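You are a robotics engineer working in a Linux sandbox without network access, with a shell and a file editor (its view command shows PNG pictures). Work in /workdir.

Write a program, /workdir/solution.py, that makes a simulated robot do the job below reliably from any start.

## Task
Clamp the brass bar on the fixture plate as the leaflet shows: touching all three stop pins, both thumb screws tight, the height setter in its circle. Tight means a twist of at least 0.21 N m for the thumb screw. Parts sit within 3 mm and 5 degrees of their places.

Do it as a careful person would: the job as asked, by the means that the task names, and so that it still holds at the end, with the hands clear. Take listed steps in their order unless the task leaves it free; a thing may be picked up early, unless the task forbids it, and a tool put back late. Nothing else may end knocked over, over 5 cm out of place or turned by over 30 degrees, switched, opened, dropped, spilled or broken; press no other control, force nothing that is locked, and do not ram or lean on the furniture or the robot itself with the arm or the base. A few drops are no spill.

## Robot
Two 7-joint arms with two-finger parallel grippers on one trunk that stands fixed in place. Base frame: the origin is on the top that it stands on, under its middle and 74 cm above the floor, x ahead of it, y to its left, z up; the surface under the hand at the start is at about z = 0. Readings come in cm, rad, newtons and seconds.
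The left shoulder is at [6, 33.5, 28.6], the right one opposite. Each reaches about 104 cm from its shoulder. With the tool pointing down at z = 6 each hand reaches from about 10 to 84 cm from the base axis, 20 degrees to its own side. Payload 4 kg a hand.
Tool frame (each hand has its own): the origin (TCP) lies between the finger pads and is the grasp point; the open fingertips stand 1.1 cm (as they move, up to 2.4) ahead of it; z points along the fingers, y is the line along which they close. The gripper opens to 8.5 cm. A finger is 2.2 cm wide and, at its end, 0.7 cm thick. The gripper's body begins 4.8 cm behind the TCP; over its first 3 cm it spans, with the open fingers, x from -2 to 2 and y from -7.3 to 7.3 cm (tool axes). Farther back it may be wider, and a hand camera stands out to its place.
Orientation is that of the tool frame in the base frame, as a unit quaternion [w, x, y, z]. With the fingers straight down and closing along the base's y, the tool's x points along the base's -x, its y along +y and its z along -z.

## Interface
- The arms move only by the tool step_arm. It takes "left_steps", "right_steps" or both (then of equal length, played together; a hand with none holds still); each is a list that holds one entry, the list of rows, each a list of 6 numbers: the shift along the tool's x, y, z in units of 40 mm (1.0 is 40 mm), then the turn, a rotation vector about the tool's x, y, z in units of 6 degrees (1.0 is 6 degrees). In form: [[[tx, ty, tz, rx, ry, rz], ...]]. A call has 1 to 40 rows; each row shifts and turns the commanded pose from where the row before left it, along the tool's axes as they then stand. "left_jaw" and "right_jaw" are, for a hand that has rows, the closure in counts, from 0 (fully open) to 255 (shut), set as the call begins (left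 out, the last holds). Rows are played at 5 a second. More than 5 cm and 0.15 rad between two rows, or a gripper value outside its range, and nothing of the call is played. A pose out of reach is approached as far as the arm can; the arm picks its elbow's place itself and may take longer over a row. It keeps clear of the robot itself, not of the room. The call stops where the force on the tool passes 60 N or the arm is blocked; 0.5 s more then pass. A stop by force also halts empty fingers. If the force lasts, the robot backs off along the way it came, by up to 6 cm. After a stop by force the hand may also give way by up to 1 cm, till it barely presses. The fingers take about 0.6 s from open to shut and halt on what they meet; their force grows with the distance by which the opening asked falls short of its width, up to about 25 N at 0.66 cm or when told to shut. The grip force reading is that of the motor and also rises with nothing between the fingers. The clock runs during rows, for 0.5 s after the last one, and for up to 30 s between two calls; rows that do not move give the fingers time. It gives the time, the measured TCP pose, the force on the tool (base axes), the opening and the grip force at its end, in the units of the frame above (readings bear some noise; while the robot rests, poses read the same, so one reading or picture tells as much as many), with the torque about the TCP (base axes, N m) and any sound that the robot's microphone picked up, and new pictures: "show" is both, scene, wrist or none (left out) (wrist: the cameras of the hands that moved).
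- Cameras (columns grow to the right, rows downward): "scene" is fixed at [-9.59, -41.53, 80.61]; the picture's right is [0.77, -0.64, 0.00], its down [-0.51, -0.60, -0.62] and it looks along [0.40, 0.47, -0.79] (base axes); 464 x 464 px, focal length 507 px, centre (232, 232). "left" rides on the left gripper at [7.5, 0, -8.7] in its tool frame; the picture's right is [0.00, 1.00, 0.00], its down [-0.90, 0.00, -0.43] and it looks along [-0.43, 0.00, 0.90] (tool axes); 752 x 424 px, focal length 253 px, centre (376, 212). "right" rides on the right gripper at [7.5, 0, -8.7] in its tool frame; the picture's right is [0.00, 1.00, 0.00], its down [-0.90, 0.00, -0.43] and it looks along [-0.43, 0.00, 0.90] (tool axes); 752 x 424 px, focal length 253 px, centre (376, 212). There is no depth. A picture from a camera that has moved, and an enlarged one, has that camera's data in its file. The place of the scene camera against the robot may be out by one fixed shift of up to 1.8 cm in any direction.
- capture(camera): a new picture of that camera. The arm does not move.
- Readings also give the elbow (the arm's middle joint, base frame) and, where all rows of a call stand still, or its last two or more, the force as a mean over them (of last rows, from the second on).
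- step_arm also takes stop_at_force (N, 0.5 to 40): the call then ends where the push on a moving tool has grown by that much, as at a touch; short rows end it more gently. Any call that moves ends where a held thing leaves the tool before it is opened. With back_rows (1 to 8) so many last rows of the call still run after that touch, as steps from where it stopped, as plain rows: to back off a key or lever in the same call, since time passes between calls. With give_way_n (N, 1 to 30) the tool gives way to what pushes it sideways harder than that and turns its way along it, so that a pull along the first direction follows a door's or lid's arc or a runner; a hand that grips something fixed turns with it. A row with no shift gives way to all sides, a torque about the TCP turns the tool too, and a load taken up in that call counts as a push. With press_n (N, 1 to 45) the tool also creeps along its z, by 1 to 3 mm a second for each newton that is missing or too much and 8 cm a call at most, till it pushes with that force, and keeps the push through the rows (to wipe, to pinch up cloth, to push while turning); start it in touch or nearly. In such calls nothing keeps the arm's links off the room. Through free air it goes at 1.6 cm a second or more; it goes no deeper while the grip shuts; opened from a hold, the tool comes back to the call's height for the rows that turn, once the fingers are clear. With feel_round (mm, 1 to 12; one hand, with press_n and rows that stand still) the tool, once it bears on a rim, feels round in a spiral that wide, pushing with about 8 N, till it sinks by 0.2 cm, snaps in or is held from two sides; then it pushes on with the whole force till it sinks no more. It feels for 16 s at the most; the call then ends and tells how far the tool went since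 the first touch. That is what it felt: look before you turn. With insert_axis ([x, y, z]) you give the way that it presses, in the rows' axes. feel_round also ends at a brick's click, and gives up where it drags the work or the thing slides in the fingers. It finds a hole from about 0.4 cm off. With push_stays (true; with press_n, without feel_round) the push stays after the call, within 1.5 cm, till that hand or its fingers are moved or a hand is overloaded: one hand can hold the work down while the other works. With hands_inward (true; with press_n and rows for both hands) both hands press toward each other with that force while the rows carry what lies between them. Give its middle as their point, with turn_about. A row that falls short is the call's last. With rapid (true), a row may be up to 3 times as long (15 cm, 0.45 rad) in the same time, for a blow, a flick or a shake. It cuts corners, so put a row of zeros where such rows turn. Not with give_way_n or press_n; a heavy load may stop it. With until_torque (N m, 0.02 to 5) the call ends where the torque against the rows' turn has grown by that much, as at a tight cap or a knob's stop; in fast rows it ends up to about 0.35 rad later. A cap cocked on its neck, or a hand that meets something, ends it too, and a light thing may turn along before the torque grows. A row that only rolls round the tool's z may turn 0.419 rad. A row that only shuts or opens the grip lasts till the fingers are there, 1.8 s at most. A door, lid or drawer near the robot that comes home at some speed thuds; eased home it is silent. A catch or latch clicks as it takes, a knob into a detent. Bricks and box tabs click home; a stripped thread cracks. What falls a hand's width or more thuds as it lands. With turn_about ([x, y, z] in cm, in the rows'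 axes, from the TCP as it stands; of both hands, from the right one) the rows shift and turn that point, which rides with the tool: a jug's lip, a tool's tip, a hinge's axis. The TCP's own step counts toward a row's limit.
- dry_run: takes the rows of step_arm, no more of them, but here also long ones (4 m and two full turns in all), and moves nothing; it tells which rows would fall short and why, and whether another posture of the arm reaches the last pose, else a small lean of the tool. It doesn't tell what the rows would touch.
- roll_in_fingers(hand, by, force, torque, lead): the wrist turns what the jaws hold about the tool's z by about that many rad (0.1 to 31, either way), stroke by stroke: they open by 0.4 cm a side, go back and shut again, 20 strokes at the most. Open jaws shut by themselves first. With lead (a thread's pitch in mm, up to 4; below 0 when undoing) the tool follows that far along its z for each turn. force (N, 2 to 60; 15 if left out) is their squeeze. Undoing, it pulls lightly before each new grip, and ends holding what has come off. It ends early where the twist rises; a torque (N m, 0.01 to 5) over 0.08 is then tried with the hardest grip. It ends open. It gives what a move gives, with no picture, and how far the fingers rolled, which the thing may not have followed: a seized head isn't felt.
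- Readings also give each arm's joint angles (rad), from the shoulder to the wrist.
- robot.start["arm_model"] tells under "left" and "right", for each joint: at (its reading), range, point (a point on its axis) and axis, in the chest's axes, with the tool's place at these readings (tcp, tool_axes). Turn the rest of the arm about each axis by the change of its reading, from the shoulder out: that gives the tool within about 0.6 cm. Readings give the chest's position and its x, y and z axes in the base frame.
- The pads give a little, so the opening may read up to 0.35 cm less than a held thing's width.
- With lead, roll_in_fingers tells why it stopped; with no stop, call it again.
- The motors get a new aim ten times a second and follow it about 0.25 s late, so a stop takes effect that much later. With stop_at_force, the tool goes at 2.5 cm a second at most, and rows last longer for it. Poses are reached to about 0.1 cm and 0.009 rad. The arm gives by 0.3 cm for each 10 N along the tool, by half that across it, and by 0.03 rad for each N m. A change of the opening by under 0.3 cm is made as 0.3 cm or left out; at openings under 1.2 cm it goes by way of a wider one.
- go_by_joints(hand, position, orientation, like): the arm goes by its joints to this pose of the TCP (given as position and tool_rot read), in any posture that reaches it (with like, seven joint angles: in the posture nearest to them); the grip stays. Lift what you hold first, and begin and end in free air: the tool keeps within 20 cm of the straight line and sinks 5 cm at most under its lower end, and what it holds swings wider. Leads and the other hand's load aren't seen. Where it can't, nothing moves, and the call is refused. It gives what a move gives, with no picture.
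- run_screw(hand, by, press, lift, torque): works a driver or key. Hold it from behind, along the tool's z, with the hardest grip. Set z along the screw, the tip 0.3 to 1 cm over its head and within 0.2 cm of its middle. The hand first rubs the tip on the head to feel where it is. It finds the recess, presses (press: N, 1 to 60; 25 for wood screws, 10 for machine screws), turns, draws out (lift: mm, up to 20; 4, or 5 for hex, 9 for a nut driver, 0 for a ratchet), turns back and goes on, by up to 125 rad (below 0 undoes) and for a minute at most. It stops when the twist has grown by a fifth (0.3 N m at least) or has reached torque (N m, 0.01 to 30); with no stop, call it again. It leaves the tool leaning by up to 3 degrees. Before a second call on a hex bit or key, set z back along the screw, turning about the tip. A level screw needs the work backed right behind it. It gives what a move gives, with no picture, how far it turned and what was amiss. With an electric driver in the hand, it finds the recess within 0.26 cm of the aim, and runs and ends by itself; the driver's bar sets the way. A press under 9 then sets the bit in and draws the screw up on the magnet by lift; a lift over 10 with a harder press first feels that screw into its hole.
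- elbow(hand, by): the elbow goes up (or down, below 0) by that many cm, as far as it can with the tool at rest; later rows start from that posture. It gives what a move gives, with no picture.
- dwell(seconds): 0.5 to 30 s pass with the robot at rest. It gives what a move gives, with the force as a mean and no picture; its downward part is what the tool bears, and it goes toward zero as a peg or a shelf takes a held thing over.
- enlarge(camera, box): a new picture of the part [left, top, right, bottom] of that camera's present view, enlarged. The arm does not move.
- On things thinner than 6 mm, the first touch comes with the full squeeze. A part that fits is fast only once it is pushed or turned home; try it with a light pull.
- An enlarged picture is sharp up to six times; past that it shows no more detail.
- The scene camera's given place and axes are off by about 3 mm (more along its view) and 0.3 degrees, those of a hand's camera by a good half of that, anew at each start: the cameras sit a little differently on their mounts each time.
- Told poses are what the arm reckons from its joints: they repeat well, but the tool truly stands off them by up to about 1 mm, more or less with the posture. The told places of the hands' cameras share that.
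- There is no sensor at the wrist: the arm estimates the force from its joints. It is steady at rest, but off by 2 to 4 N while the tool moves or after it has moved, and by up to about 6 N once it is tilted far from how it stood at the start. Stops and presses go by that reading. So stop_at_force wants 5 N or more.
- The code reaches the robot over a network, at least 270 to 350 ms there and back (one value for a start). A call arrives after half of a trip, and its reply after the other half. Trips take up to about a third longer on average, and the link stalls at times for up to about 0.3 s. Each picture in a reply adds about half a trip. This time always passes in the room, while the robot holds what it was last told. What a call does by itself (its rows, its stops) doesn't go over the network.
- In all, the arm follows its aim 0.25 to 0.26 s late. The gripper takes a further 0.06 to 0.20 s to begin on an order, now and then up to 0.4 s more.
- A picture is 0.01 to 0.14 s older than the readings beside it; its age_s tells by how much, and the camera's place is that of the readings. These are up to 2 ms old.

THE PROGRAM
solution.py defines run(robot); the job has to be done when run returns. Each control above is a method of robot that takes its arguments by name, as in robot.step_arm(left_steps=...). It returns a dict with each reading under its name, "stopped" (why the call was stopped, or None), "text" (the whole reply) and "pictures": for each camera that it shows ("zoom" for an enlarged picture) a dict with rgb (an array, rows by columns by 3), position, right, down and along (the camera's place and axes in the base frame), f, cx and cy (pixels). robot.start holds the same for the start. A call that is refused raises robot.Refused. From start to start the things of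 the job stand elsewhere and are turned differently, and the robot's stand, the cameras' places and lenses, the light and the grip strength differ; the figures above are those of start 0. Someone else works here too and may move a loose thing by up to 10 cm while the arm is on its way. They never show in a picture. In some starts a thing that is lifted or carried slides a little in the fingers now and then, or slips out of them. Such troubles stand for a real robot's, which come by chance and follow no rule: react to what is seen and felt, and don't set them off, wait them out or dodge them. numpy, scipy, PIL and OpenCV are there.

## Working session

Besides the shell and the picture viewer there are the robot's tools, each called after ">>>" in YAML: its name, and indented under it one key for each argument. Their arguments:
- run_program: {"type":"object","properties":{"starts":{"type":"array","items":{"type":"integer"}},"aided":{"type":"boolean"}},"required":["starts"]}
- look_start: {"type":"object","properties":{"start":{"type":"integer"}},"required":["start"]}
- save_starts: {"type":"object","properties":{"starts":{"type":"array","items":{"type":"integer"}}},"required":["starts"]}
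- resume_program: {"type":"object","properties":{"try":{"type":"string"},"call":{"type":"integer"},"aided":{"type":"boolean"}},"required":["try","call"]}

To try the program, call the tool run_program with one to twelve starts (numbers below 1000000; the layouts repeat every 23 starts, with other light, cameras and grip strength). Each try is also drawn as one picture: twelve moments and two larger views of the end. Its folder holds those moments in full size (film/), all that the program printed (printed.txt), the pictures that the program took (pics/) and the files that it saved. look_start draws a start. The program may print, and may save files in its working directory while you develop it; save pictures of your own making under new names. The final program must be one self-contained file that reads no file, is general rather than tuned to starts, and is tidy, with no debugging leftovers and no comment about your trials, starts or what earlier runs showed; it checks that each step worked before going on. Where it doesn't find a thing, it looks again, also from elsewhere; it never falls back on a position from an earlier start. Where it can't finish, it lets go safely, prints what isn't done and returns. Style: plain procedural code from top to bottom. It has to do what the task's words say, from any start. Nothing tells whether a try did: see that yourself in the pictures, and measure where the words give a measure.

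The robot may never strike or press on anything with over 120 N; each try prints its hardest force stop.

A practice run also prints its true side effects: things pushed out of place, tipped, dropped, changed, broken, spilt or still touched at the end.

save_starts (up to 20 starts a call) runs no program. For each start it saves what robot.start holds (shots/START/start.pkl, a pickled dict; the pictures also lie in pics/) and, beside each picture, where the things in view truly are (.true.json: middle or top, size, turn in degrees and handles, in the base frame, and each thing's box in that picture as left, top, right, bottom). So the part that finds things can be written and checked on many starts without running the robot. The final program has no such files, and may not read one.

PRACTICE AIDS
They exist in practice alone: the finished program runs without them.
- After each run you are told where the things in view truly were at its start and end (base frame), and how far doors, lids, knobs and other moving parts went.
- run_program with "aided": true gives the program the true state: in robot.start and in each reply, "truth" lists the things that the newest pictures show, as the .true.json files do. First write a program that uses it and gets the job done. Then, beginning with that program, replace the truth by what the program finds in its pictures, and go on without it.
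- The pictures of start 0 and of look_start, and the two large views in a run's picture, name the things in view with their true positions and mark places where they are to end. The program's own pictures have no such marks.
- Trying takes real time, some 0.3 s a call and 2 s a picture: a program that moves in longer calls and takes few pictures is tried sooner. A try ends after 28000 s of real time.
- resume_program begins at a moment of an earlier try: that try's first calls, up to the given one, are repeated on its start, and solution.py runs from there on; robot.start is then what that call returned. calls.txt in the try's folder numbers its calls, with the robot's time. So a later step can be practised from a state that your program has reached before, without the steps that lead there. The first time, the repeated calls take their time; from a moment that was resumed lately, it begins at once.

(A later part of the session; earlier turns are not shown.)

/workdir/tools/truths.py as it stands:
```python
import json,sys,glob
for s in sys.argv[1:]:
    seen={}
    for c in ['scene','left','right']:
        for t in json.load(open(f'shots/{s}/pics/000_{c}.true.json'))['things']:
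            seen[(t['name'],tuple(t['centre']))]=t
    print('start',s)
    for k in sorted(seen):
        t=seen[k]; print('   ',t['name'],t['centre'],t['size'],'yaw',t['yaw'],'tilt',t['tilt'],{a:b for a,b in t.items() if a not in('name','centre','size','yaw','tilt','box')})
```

View /workdir/view/m0.png

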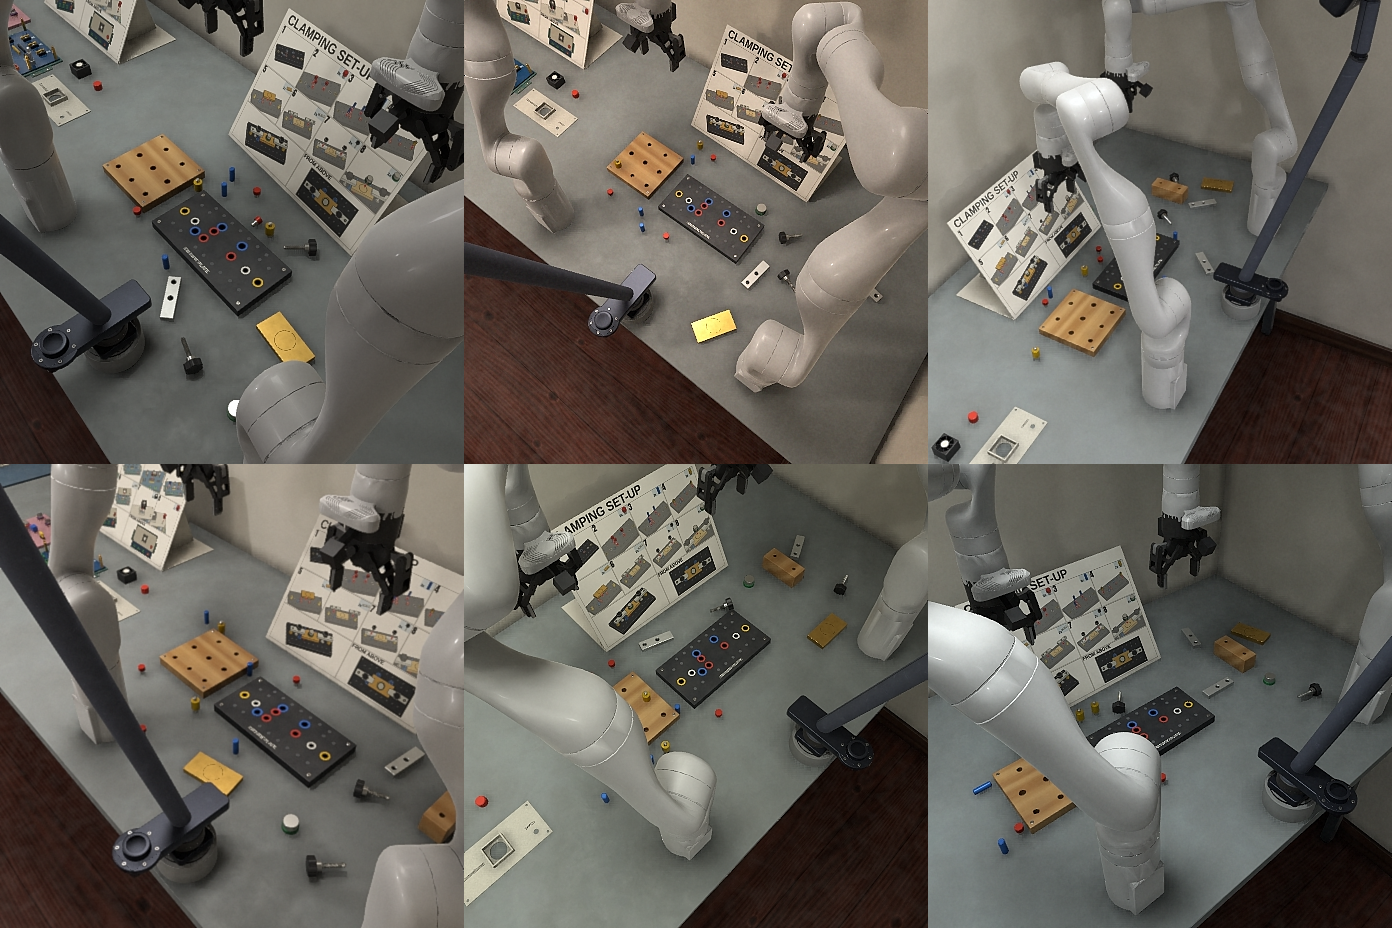

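View /workdir/view/m1.png

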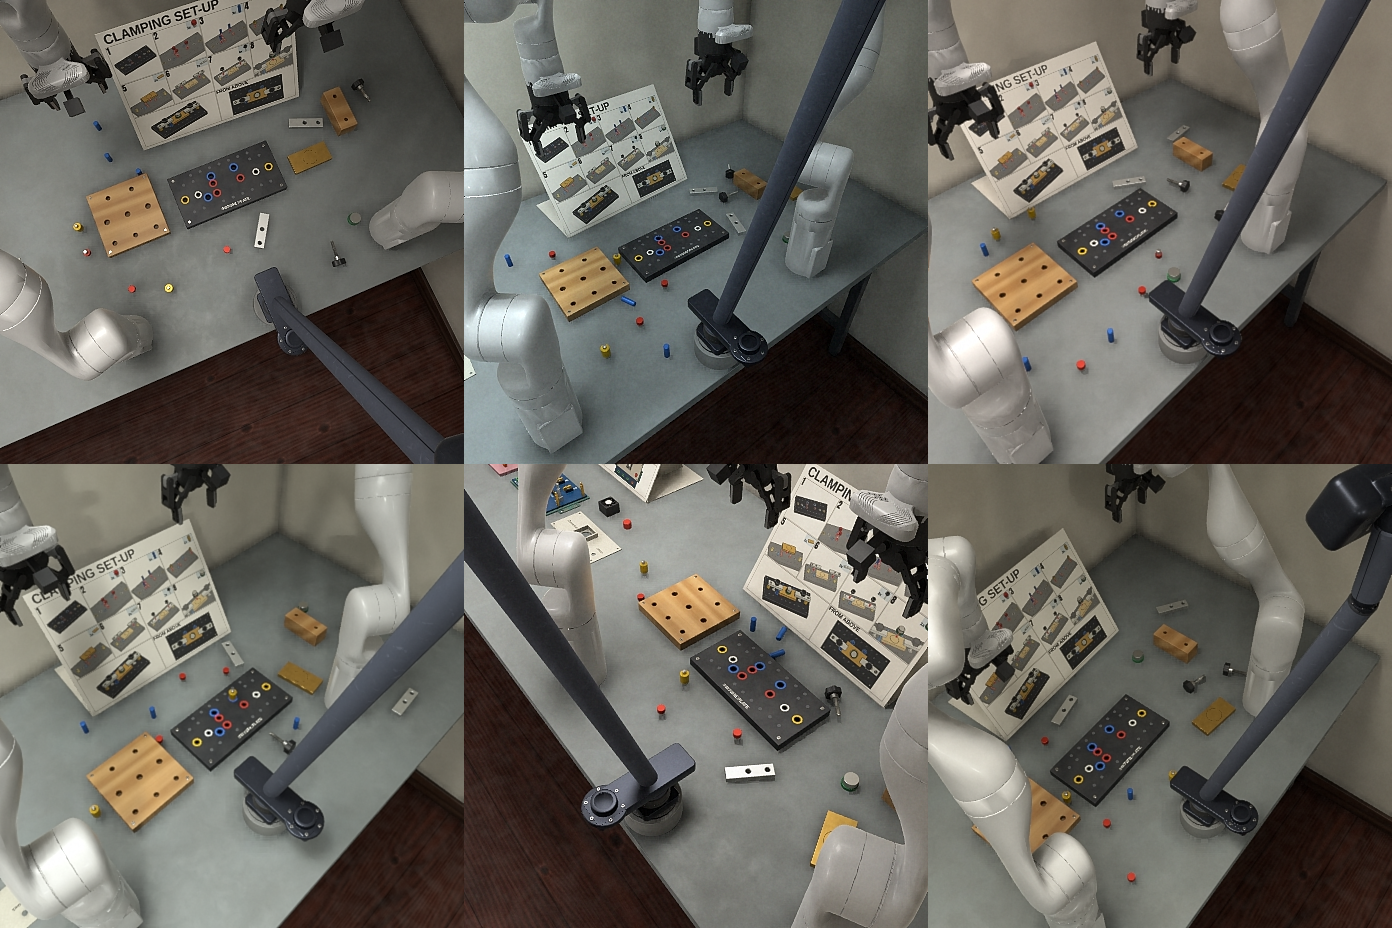

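>>> save_starts:
  starts: [12,13,14,15,16,17,18,19,20,21,22,23,24,46]

```text
shots/12: start.pkl, pics/000_scene.true.json, pics/000_right.true.json, pics/000_left.true.json
shots/13: start.pkl, pics/000_scene.true.json, pics/000_right.true.json, pics/000_left.true.json
shots/14: start.pkl, pics/000_scene.true.json, pics/000_right.true.json, pics/000_left.true.json
shots/15: start.pkl, pics/000_scene.true.json, pics/000_right.true.json, pics/000_left.true.json
shots/16: start.pkl, pics/000_scene.true.json, pics/000_right.true.json, pics/000_left.true.json
shots/17: start.pkl, pics/000_scene.true.json, pics/000_right.true.json, pics/000_left.true.json
shots/18: start.pkl, pics/000_scene.true.json, pics/000_right.true.json, pics/000_left.true.json
shots/19: start.pkl, pics/000_scene.true.json, pics/000_right.true.json, pics/000_left.true.json
shots/20: start.pkl, pics/000_scene.true.json, pics/000_right.true.json, pics/000_left.true.json
shots/21: start.pkl, pics/000_scene.true.json, pics/000_right.true.json, pics/000_left.true.json
shots/22: start.pkl, pics/000_scene.true.json, pics/000_right.true.json, pics/000_left.true.json
shots/23: start.pkl, pics/000_scene.true.json, pics/000_right.true.json, pics/000_left.true.json
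shots/24: start.pkl, pics/000_scene.true.json, pics/000_right.true.json, pics/000_left.true.json
shots/46: start.pkl, pics/000_scene.true.json, pics/000_right.true.json, pics/000_left.true.json
```

```bash
cd /workdir; cat > tools/base.py <<'E'
import numpy as np, cv2, pickle, time
from scipy.spatial.transform import Rotation as Rot

def qmat(q):
    return Rot.from_quat([q[1], q[2], q[3], q[0]]).as_matrix()
def down(yaw_deg, tilt_deg=0.0):
    R0 = np.diag([-1.0, 1.0, -1.0])
    return Rot.from_euler('z', yaw_deg, degrees=True).as_matrix() @ R0 @ Rot.from_euler('y', tilt_deg, degrees=True).as_matrix()
class S: pass
def init(robot):
    S.robot = robot; S.last = robot.start
    S.cmd = {h: (np.array(robot.start[h+'_position'], float), qmat(robot.start[h+'_tool_rot'])) for h in ('left','right')}
def pose(h):
    return np.array(S.last[h+'_position'], float), qmat(S.last[h+'_tool_rot'])
def rows_to(p0, R0, p1, R1, step=3.0, turn=0.12):
    rv = Rot.from_matrix(R0.T @ R1).as_rotvec()
    n = int(max(1, np.ceil(np.linalg.norm(p1-p0)/step), np.ceil(np.linalg.norm(rv)/turn)))
    rows = []; R = R0
    for i in range(n):
        rows.append(list(R.T @ (p1-p0)/n/4.0) + list(np.degrees(rv/n)/6.0))
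        R = R @ Rot.from_rotvec(rv/n).as_matrix()
    return [[float(v) for v in r] for r in rows]
def move(h, p, R=None, jaw=None, step=3.0, turn=0.12, **kw):
    p0, R0 = pose(h)
    if R is None: R = R0
    rows = rows_to(p0, R0, np.array(p, float), R, step, turn)
    while rows:
        a = {h+'_steps': [rows[:40]]}
        if jaw is not None: a[h+'_jaw'] = int(jaw)
        a.update(kw)
        S.last = S.robot.step_arm(**a); rows = rows[40:]
        if S.last['stopped']: print('stopped', S.last['stopped']); break
    return S.last
def brief(h, tag=''):
    r = S.last
    print(tag, 't', r['time_s'], h, r[h+'_position'], r[h+'_tool_rot'], 'F', r[h+'_contact_force'], 'T', r[h+'_ft_torque'], 'open', r[h+'_opening'], 'grip', r[h+'_grip_force'], r['stopped'])
E
cat > exp1.py <<'E'
def run(robot):
    init(robot)
    r = move('left', [38, 40, 32], down(0))
    brief('left')
    r = move('right', [38, 5, 28], down(0, 0), show='wrist')
    print(r['text'])
    r = move('right', [33, 5, 27], down(0, -20), show='wrist')
    brief('right')
    for box in ([176,0,576,260],[176,40,376,153],[376,40,576,153],[176,140,376,253],[376,140,576,253]):
        z = robot.enlarge(camera='right', box=box)
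        print({k:(v if k!='rgb' else v.shape) for k,v in z['pictures']['zoom'].items()})
    print(z['text'])
    r = move('right', [33, 0, 22], down(0, 10), show='wrist')
    brief('right')
    r = move('right', [30, 2, 12], down(0, 25), show='wrist')
    brief('right')
    z = robot.enlarge(camera='right', box=[176,0,576,260])
E
cat tools/base.py exp1.py > solution.py
```

```text
(no output)
```

>>> run_program:
  starts: [0]
  aided: true

```text
start 0: the program ran to its end; ended at 15 s after 11 calls; force stops 0; side effects: none; picture: runs/004_start0/film.png
truly, at the start (base frame, cm): rest button middle [18.8, 21.4, 1.1], turned 131.0 degrees; stop pin middle [15.9, 7.4, 1.8], turned 129.0 degrees; rest button middle [35.8, 4.4, 0.7], turned 79.0 degrees; stop pin middle [35.9, 14.6, 1.8], turned 34.0 degrees; rest button middle [40.9, 9.9, 1.1], turned 30.0 degrees; stop pin middle [40.0, 16.9, 1.8], turned 1.0 degrees; brass bar middle [22.3, -18.2, 0.6], turned -97.0 degrees; heel post middle [32.2, 18.6, 2.1], turned -118.0 degrees; clamp strap middle [12.5, 1.1, 0.6], turned 44.0 degrees; heel post middle [35.8, 0.5, 2.1], turned 142.0 degrees; clamp strap middle [38.2, -18.5, 0.6], turned 23.0 degrees; height setter middle [8.5, -21.8, 1.0], turned 27.0 degrees; thumb screw middle [37.6, -6.1, 1.6], turned 140.0 degrees; thumb screw middle [8.3, -9.8, 1.6], turned 72.0 degrees; clamping leaflet middle [55.9, 6.6, 13.3], turned -96.0 degrees
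truly, at the end (base frame, cm): rest button middle [18.8, 21.4, 1.1], turned 131.0 degrees; stop pin middle [15.9, 7.4, 1.8], turned 129.0 degrees; rest button middle [35.8, 4.4, 0.7], turned 79.0 degrees; stop pin middle [35.9, 14.6, 1.8], turned 34.0 degrees; rest button middle [40.9, 9.9, 1.1], turned 30.0 degrees; stop pin middle [40.0, 16.9, 1.8], turned 1.0 degrees; brass bar middle [22.3, -18.2, 0.6], turned -97.0 degrees; heel post middle [32.2, 18.6, 2.1], turned -118.0 degrees; clamp strap middle [12.5, 1.1, 0.6], turned 44.0 degrees; heel post middle [35.8, 0.5, 2.1], turned 142.0 degrees; clamp strap middle [38.2, -18.5, 0.6], turned 23.0 degrees; height setter middle [8.5, -21.8, 1.0], turned 27.0 degrees; thumb screw middle [37.6, -6.1, 1.6], turned 140.0 degrees; thumb screw middle [8.3, -9.8, 1.6], turned 72.0 degrees; clamping leaflet middle [55.9, 6.6, 13.3], turned -96.0 degrees; speed knob middle [34.5, 63.5, 0.9], turned -90.0 degrees
ip 0.1 None
time_s: 5.1
left_position: [38.01, 39.98, 32.03]
left_tool_rot: [0.001, -0.002, 1.0, 0.0]
left_contact_force: [2.0, -0.9, -0.1]
left_ft_torque: [0.11, 0.25, 0.1]
left_opening: 8.51
left_grip_force: 0.0
left_joint angles: [-1.337, 0.26, -1.368, 1.735, 0.26, 1.358, 3.058]
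left_elbow: [7.39, 43.21, 69.41]
right_position: [38.02, 5.08, 27.99]
right_tool_rot: [0.0, 0.001, 1.0, -0.001]
right_contact_force: [1.0, 1.3, -0.2]
right_ft_torque: [-0.36, 0.0, 0.04]
right_opening: 8.51
right_grip_force: 0.0
right_joint angles: [0.45, 0.579, -0.747, 1.307, 0.387, 1.401, 1.962]
right_elbow: [26.72, -23.81, 63.99]
right joints allow a turn about the tool's z of: [6.109, -1.571]
chest position: [-0.01, -0.01, 28.59]
chest axes: [[1.0, 0.0, 0.0], [0.0, 1.0, 0.0], [0.0, 0.0, 1.0]]
 t 6.9 right [33.01, 5.01, 27.06] [0.174, 0.0, 0.985, 0.001] F [-0.2, 0.5, 1.7] T [-0.2, 0.11, 0.03] open 8.51 grip 0.2 None
{'position': array([22.94,  5.05, 32.65]), 'right': array([-0.0011,  1.    ,  0.0013]), 'down': array([ 7.012e-01, -1.000e-04,  7.130e-01]), 'along': array([ 0.713 ,  0.0017, -0.7012]), 'f': 412.4, 'cx': 376.0, 'cy': 345.7, 'age_s': 0.042, 'rgb': (424, 752, 3)}
{'position': array([22.92,  5.01, 32.63]), 'right': array([-0.0015,  1.    ,  0.0016]), 'down': array([ 0.7014, -0.    ,  0.7128]), 'along': array([ 0.7128,  0.0022, -0.7014]), 'f': 948.9, 'cx': 751.2, 'cy': 645.4, 'age_s': 0.051, 'rgb': (424, 752, 3)}
{'position': array([22.93,  5.01, 32.61]), 'right': array([-0.0014,  1.    ,  0.0014]), 'down': array([7.016e-01, 1.000e-04, 7.126e-01]), 'along': array([ 0.7126,  0.002 , -0.7016]), 'f': 948.9, 'cx': 0.8, 'cy': 645.4, 'age_s': 0.04, 'rgb': (424, 752, 3)}
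{'position': array([22.92,  5.01, 32.62]), 'right': array([-0.0015,  1.    ,  0.0014]), 'down': array([7.015e-01, 1.000e-04, 7.126e-01]), 'along': array([ 0.7126,  0.002 , -0.7015]), 'f': 948.9, 'cx': 751.2, 'cy': 270.2, 'age_s': 0.03, 'rgb': (424, 752, 3)}
{'position': array([22.92,  5.01, 32.62]), 'right': array([-0.0015,  1.    ,  0.0015]), 'down': array([7.015e-01, 1.000e-04, 7.127e-01]), 'along': array([ 0.7127,  0.002 , -0.7015]), 'f': 948.9, 'cx': 0.8, 'cy': 270.2, 'age_s': 0.029, 'rgb': (424, 752, 3)}
3.75 times; it has an f, cx and cy of its own
 t 11.9 right [32.94, 0.03, 21.98] [-0.087, 0.001, 0.996, 0.003] F [1.1, -0.5, 1.0] T [-0.15, 0.14, 0.0] open 8.51 grip 0.0 None
 t 13.8 right [29.97, 1.88, 11.93] [-0.216, 0.0, 0.976, -0.003] F [-1.2, 1.8, 1.1] T [-0.36, -0.24, 0.12] open 8.51 grip 0.1 None
```

```bash
cd /workdir; ls runs/004_start0 runs/004_start0/*/; cat runs/004_start0/calls.txt; python3 tools/truths.py 12 13 14 15 16 17 18 19 20 21 22 23 24 46| sed 's/foot_top_z/z/' | grep -v "tilt 0 {'z': \[0.0" 
```

```text
runs/004_start0:
calls.txt
film
film.png
pics
printed.txt
solution.py

runs/004_start0/film/:
00_0s.png
01_0s.png
02_5s.png
03_5s.png
04_5s.png
05_5s.png
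06_12s.png
07_12s.png
08_12s.png
09_12s.png
10_15s.png
11_15s.png

runs/004_start0/pics/:
000_left.json
000_left.png
000_right.json
000_right.png
000_scene.json
000_scene.png
002_right.json
002_right.png
004_right.json
004_right.png
005_zoom.json
005_zoom.png
006_zoom.json
006_zoom.png
007_zoom.json
007_zoom.png
008_zoom.json
008_zoom.png
009_zoom.json
009_zoom.png
010_right.json
010_right.png
012_right.json
012_right.png
013_zoom.json
013_zoom.png
1 2.6 s step_arm
2 5.1 s step_arm
3 6.9 s step_arm
4 7.4 s enlarge
5 8.0 s enlarge
6 8.6 s enlarge
7 9.2 s enlarge
8 9.8 s enlarge
9 11.9 s step_arm
10 13.8 s step_arm
11 14.3 s enlarge
start 12
    rest button [19.4, 14.5, 2.3] [1.6, 1.6, 2.2] yaw -52.0 tilt 0 {'z': [1.2, 3.4]}
    thumb screw [38.7, -35.8, 1.6] [3.1, 3.1, 6.1] yaw -60.0 tilt 90 {'z': [0.0, 3.1]}
start 13
    heel post [35.1, 9.2, 0.9] [1.8, 1.8, 4.2] yaw 30.0 tilt 90 {'z': [-0.2, 2.0]}
    thumb screw [22.5, -25.2, 1.6] [3.1, 3.1, 6.1] yaw 125.0 tilt 90 {'z': [0.0, 3.1]}
start 14
    rest button [41.5, -8.0, 0.8] [1.6, 1.6, 2.2] yaw 88.0 tilt 90 {'z': [-0.2, 1.7]}
    thumb screw [34.1, -63.0, 1.6] [3.1, 3.1, 6.1] yaw -20.0 tilt 90 {'z': [0.0, 3.1]}
    thumb screw [41.2, -36.2, 1.6] [3.1, 3.1, 6.1] yaw -126.0 tilt 90 {'z': [0.0, 3.1]}
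start 15
    thumb screw [37.3, -54.3, 1.6] [3.1, 3.1, 6.1] yaw 18.0 tilt 90 {'z': [0.0, 3.1]}
    thumb screw [38.7, -34.6, 1.6] [3.1, 3.1, 6.1] yaw -30.0 tilt 90 {'z': [0.0, 3.1]}
start 16
    heel post [42.8, -12.1, 0.9] [1.8, 1.8, 4.2] yaw -93.0 tilt 90 {'z': [-0.4, 2.1]}
    thumb screw [41.9, -22.9, 1.6] [3.1, 3.1, 6.1] yaw -107.0 tilt 90 {'z': [0.0, 3.1]}
    thumb screw [53.2, -29.4, 1.6] [3.1, 3.1, 6.1] yaw 40.0 tilt 90 {'z': [0.0, 3.1]}
start 17
    rest button [34.0, 21.6, 0.7] [1.6, 1.6, 2.2] yaw -95.0 tilt 75 {'z': [-0.6, 2.1]}
    thumb screw [7.7, -21.3, 1.6] [3.1, 3.1, 6.1] yaw 82.0 tilt 90 {'z': [0.0, 3.1]}
    thumb screw [15.6, -16.4, 1.6] [3.1, 3.1, 6.1] yaw -112.0 tilt 90 {'z': [0.0, 3.1]}
start 18
    rest button [13.5, 14.3, 0.8] [1.6, 1.6, 2.2] yaw 109.0 tilt 90 {'z': [-0.3, 1.9]}
    thumb screw [17.7, -34.9, 1.6] [3.1, 3.1, 6.1] yaw -133.0 tilt 90 {'z': [0.0, 3.1]}
    thumb screw [38.3, -15.8, 1.6] [3.1, 3.1, 6.1] yaw -32.0 tilt 90 {'z': [0.0, 3.1]}
start 19
    thumb screw [18.0, -35.0, 1.6] [3.1, 3.1, 6.1] yaw -70.0 tilt 90 {'z': [0.0, 3.1]}
    thumb screw [22.9, -25.3, 1.6] [3.1, 3.1, 6.1] yaw 161.0 tilt 90 {'z': [0.0, 3.1]}
start 20
    rest button [20.8, 20.5, 0.8] [1.6, 1.6, 2.2] yaw -86.0 tilt 90 {'z': [-0.3, 1.9]}
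    thumb screw [14.1, 6.7, 1.6] [3.1, 3.1, 6.1] yaw 36.0 tilt 90 {'z': [0.0, 3.1]}
    thumb screw [49.8, -29.0, 1.6] [3.1, 3.1, 6.1] yaw 115.0 tilt 90 {'z': [0.0, 3.1]}
start 21
    rest button [40.3, 12.0, 1.1] [1.6, 1.6, 2.2] yaw -150.0 tilt 180 {'z': [0.0, 2.2]}
    thumb screw [32.0, -9.3, 1.6] [3.1, 3.1, 6.1] yaw 175.0 tilt 90 {'z': [0.0, 3.1]}
    thumb screw [47.0, -12.1, 1.6] [3.1, 3.1, 6.1] yaw 173.0 tilt 90 {'z': [0.0, 3.1]}
start 22
    thumb screw [21.4, -31.5, 1.6] [3.1, 3.1, 6.1] yaw -89.0 tilt 90 {'z': [0.0, 3.1]}
    thumb screw [45.9, -30.8, 1.6] [3.1, 3.1, 6.1] yaw -61.0 tilt 90 {'z': [0.0, 3.1]}
start 23
    rest button [35.8, 4.4, 0.7] [1.6, 1.6, 2.2] yaw 79.0 tilt 75 {'z': [-0.6, 2.1]}
    thumb screw [8.3, -9.8, 1.6] [3.1, 3.1, 6.1] yaw 72.0 tilt 90 {'z': [0.0, 3.1]}
    thumb screw [37.6, -6.1, 1.6] [3.1, 3.1, 6.1] yaw 140.0 tilt 90 {'z': [0.0, 3.1]}
start 24
    heel post [27.5, 29.2, 3.1] [1.8, 1.8, 4.2] yaw 179.0 tilt 0 {'z': [1.0, 5.2]}
    thumb screw [28.2, -27.9, 1.6] [3.1, 3.1, 6.1] yaw -112.0 tilt 90 {'z': [0.0, 3.1]}
    thumb screw [39.3, -21.6, 1.6] [3.1, 3.1, 6.1] yaw -44.0 tilt 90 {'z': [0.0, 3.1]}
start 46
    rest button [35.8, 4.4, 0.7] [1.6, 1.6, 2.2] yaw 79.0 tilt 75 {'z': [-0.6, 2.1]}
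    thumb screw [8.3, -9.8, 1.6] [3.1, 3.1, 6.1] yaw 72.0 tilt 90 {'z': [0.0, 3.1]}
    thumb screw [37.6, -6.1, 1.6] [3.1, 3.1, 6.1] yaw 140.0 tilt 90 {'z': [0.0, 3.1]}
```

View /workdir/runs/004_start0/film.png

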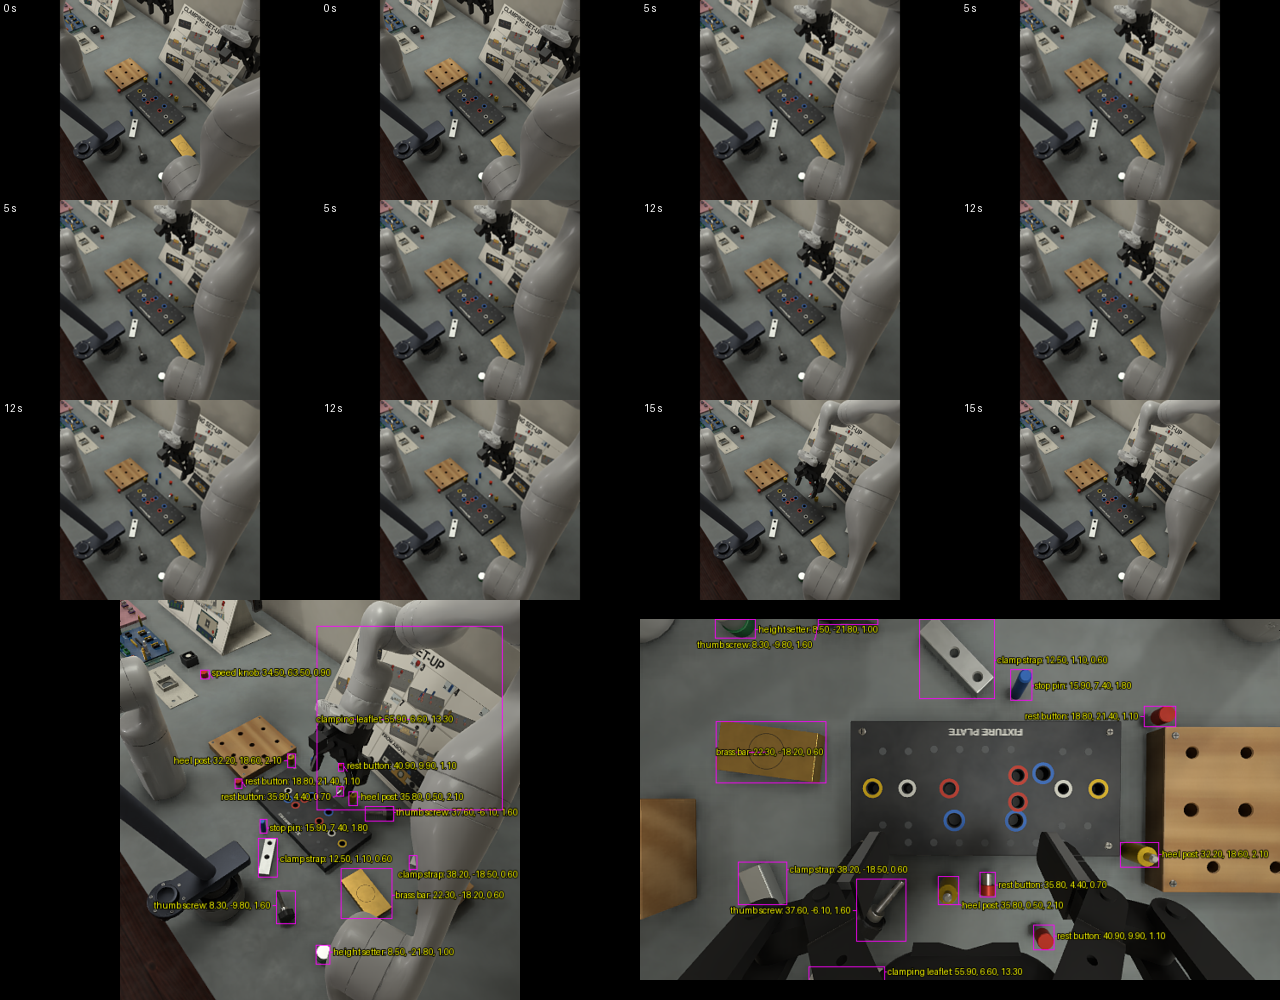

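```bash
cd /workdir; python3 -c "
from PIL import Image
M=Image.new('RGB',(752*2,424*2))
for i,n in enumerate(['009','008','007','006']):
    M.paste(Image.open(f'runs/004_start0/pics/{n}_zoom.png').rotate(180),(752*(i%2),424*(i//2)))
M.save('view/a.png')
M=Image.new('RGB',(752*2,424*2))
for i,n in enumerate(['002_right','004_right','012_right','013_zoom']):
    M.paste(Image.open(f'runs/004_start0/pics/{n}.png').rotate(180),(752*(i%2),424*(i//2)))
M.save('view/b.png')
"
```

```text
(no output)
```

View /workdir/view/a.png

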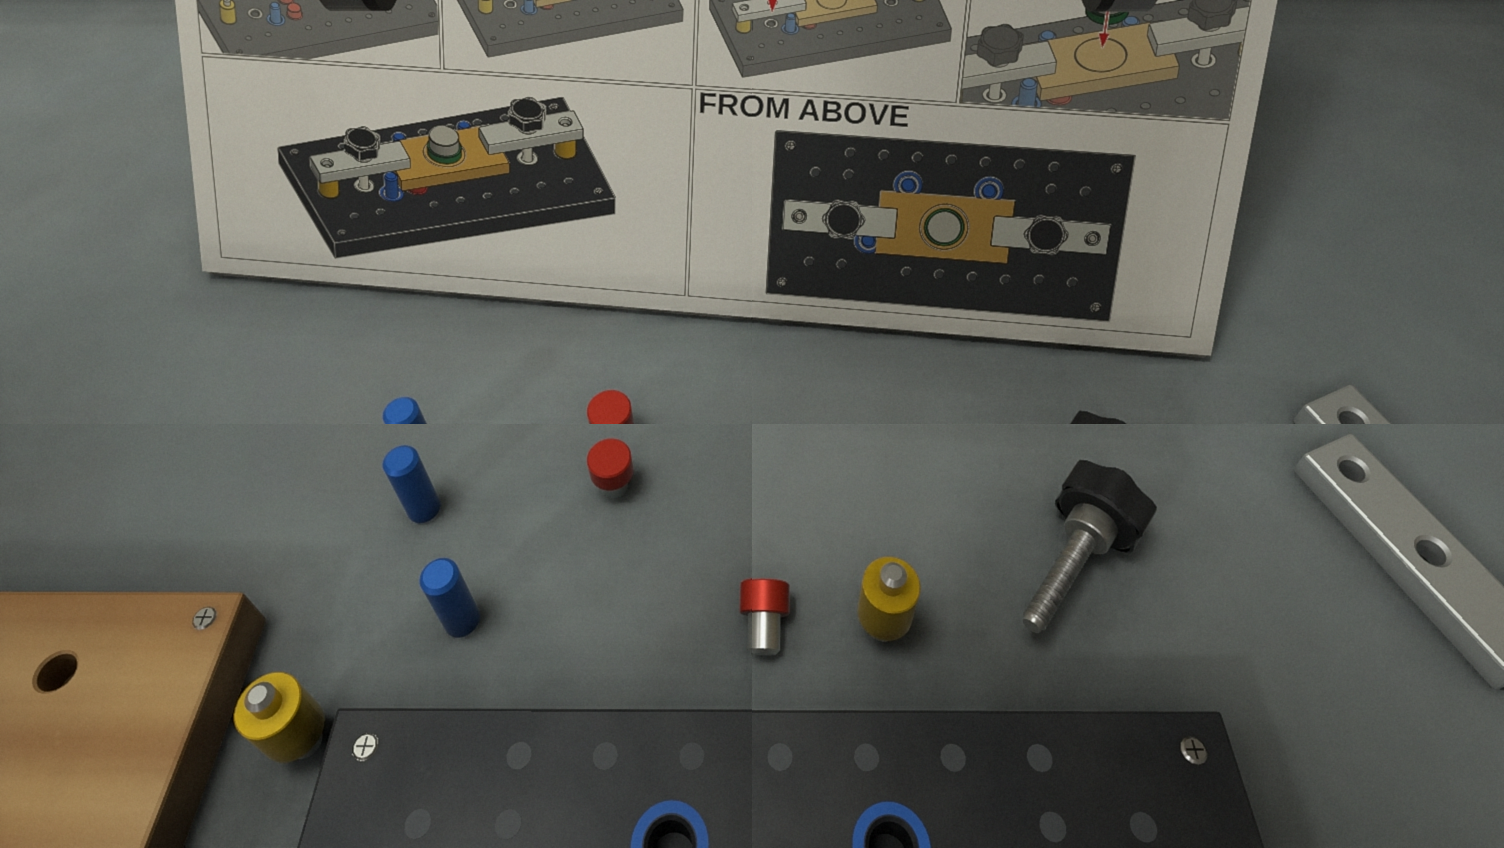

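View /workdir/view/b.png

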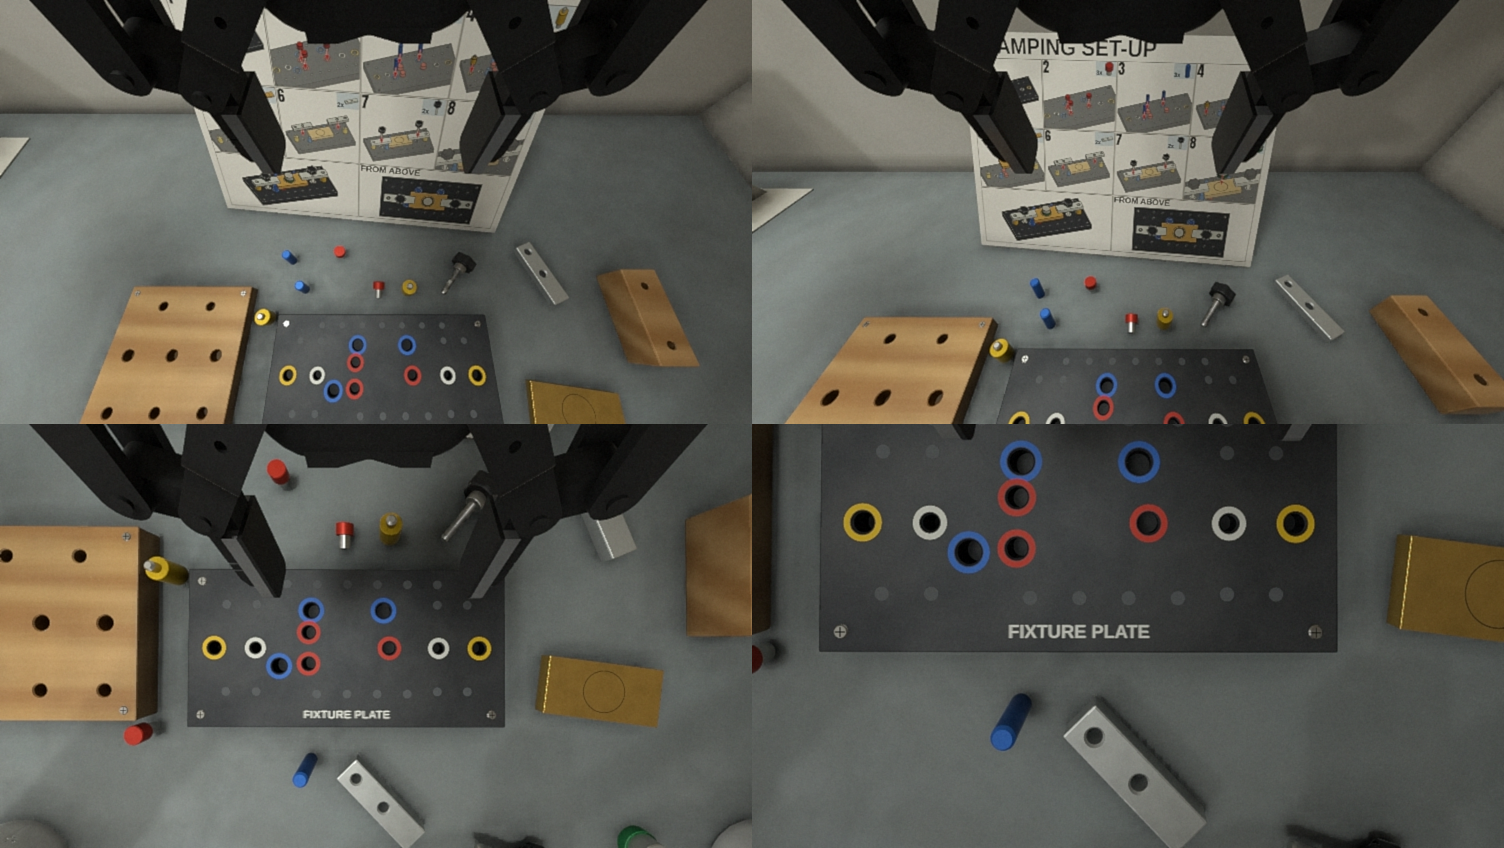

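```bash
cd /workdir; cat > exp1.py <<'E'
def px(pic, P):
    d = np.array(P, float) - pic['position']
    z = d @ pic['along']
    return pic['cx'] + pic['f']*(d @ pic['right'])/z, pic['cy'] + pic['f']*(d @ pic['down'])/z
def zoom(h, pic, P, w):
    u, v = px(pic, P); hh = w*424/752
    l = int(np.clip(u-w/2, 0, 752-w)); t = int(np.clip(v-hh/2, 0, 424-hh))
    return S.robot.enlarge(camera=h, box=[l, t, int(l+w), int(t+hh)])['pictures']['zoom']
def run(robot):
    init(robot)
    r = move('left', [38, 40, 32], down(0))
    r = move('right', [38, 6, 36], down(0, 0))
    r = move('right', [36, 7, 38], down(0, -50), show='wrist')
    brief('right')
    pic = r['pictures']['right']
    for z, x in ((19.5, 57), (12.5, 53)):
        for y in (17, -3):
            zoom('right', pic, [x, y, z], 150)
    r = move('right', [32, 0, 25], down(0, 0))
    r = move('right', [22, -12, 14], down(0, 25), show='wrist')
    brief('right')
    pic = r['pictures']['right']
    for P in ([8.3,-9.8,1.6],[8.5,-21.8,1.0],[12.5,1.1,0.6],[22.3,-18.2,.6]):
        zoom('right', pic, P, 200)
E
cat tools/base.py exp1.py > solution.py
```

```text
(no output)
```

>>> run_program:
  starts: [0]

```text
start 0: the program ran to its end; ended at 18 s after 13 calls; force stops 0; side effects: none; picture: runs/005_start0/film.png
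truly, at the start (base frame, cm): rest button middle [18.8, 21.4, 1.1], turned 131.0 degrees; stop pin middle [15.9, 7.4, 1.8], turned 129.0 degrees; rest button middle [35.8, 4.4, 0.7], turned 79.0 degrees; stop pin middle [35.9, 14.6, 1.8], turned 34.0 degrees; rest button middle [40.9, 9.9, 1.1], turned 30.0 degrees; stop pin middle [40.0, 16.9, 1.8], turned 1.0 degrees; brass bar middle [22.3, -18.2, 0.6], turned -97.0 degrees; heel post middle [32.2, 18.6, 2.1], turned -118.0 degrees; clamp strap middle [12.5, 1.1, 0.6], turned 44.0 degrees; heel post middle [35.8, 0.5, 2.1], turned 142.0 degrees; clamp strap middle [38.2, -18.5, 0.6], turned 23.0 degrees; height setter middle [8.5, -21.8, 1.0], turned 27.0 degrees; thumb screw middle [37.6, -6.1, 1.6], turned 140.0 degrees; thumb screw middle [8.3, -9.8, 1.6], turned 72.0 degrees; clamping leaflet middle [55.9, 6.6, 13.3], turned -96.0 degrees
truly, at the end (base frame, cm): rest button middle [18.8, 21.4, 1.1], turned 131.0 degrees; stop pin middle [15.9, 7.4, 1.8], turned 129.0 degrees; rest button middle [35.8, 4.4, 0.7], turned 79.0 degrees; stop pin middle [35.9, 14.6, 1.8], turned 34.0 degrees; rest button middle [40.9, 9.9, 1.1], turned 30.0 degrees; stop pin middle [40.0, 16.9, 1.8], turned 1.0 degrees; brass bar middle [22.3, -18.2, 0.6], turned -97.0 degrees; heel post middle [32.2, 18.6, 2.1], turned -118.0 degrees; clamp strap middle [12.5, 1.1, 0.6], turned 44.0 degrees; heel post middle [35.8, 0.5, 2.1], turned 142.0 degrees; clamp strap middle [38.2, -18.5, 0.6], turned 23.0 degrees; height setter middle [8.5, -21.8, 1.0], turned 27.0 degrees; thumb screw middle [37.6, -6.1, 1.6], turned 140.0 degrees; thumb screw middle [8.3, -9.8, 1.6], turned 72.0 degrees; clamping leaflet middle [55.9, 6.6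, 13.3], turned -96.0 degrees; speed knob middle [34.5, 63.5, 0.9], turned -90.0 degrees
 t 7.8 right [35.95, 6.94, 38.0] [0.423, 0.0, 0.906, 0.002] F [-0.2, 1.1, 0.5] T [-0.38, 0.17, -0.11] open 8.51 grip 0.1 None
 t 15.4 right [21.93, -11.96, 13.97] [-0.217, 0.002, 0.976, 0.0] F [0.0, 1.4, 0.2] T [-0.31, 0.09, 0.05] open 8.51 grip 0.0 None
```

```bash
cd /workdir; cat > tools/mont.py <<'E'
import sys
from PIL import Image, ImageDraw
out=sys.argv[1]; cols=int(sys.argv[2]); scale=float(sys.argv[3]); fs=sys.argv[4:]
ims=[]
for f in fs:
    im=Image.open(f).convert('RGB')
    if im.size[0]!=im.size[1]: im=im.rotate(180)
    im=im.resize((int(im.size[0]*scale),int(im.size[1]*scale)),Image.LANCZOS)
    ImageDraw.Draw(im).text((3,3),f.split('/')[-1],fill=(0,255,0)); ims.append(im)
w=max(i.size[0] for i in ims); h=max(i.size[1] for i in ims)
M=Image.new('RGB',(w*cols,h*((len(ims)+cols-1)//cols)))
for i,im in enumerate(ims): M.paste(im,(w*(i%cols),h*(i//cols)))
M.save(out)
E
ls runs/005_start0/pics/*zoom.png; z=(runs/005_start0/pics/*zoom.png); python3 tools/mont.py view/a.png 2 1 ${z[@]:0:4};  python3 tools/mont.py view/b.png 2 1 ${z[@]:4:4}
```

```text
runs/005_start0/pics/005_zoom.png
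runs/005_start0/pics/006_zoom.png
runs/005_start0/pics/007_zoom.png
runs/005_start0/pics/008_zoom.png
runs/005_start0/pics/012_zoom.png
runs/005_start0/pics/013_zoom.png
runs/005_start0/pics/014_zoom.png
runs/005_start0/pics/015_zoom.png
```

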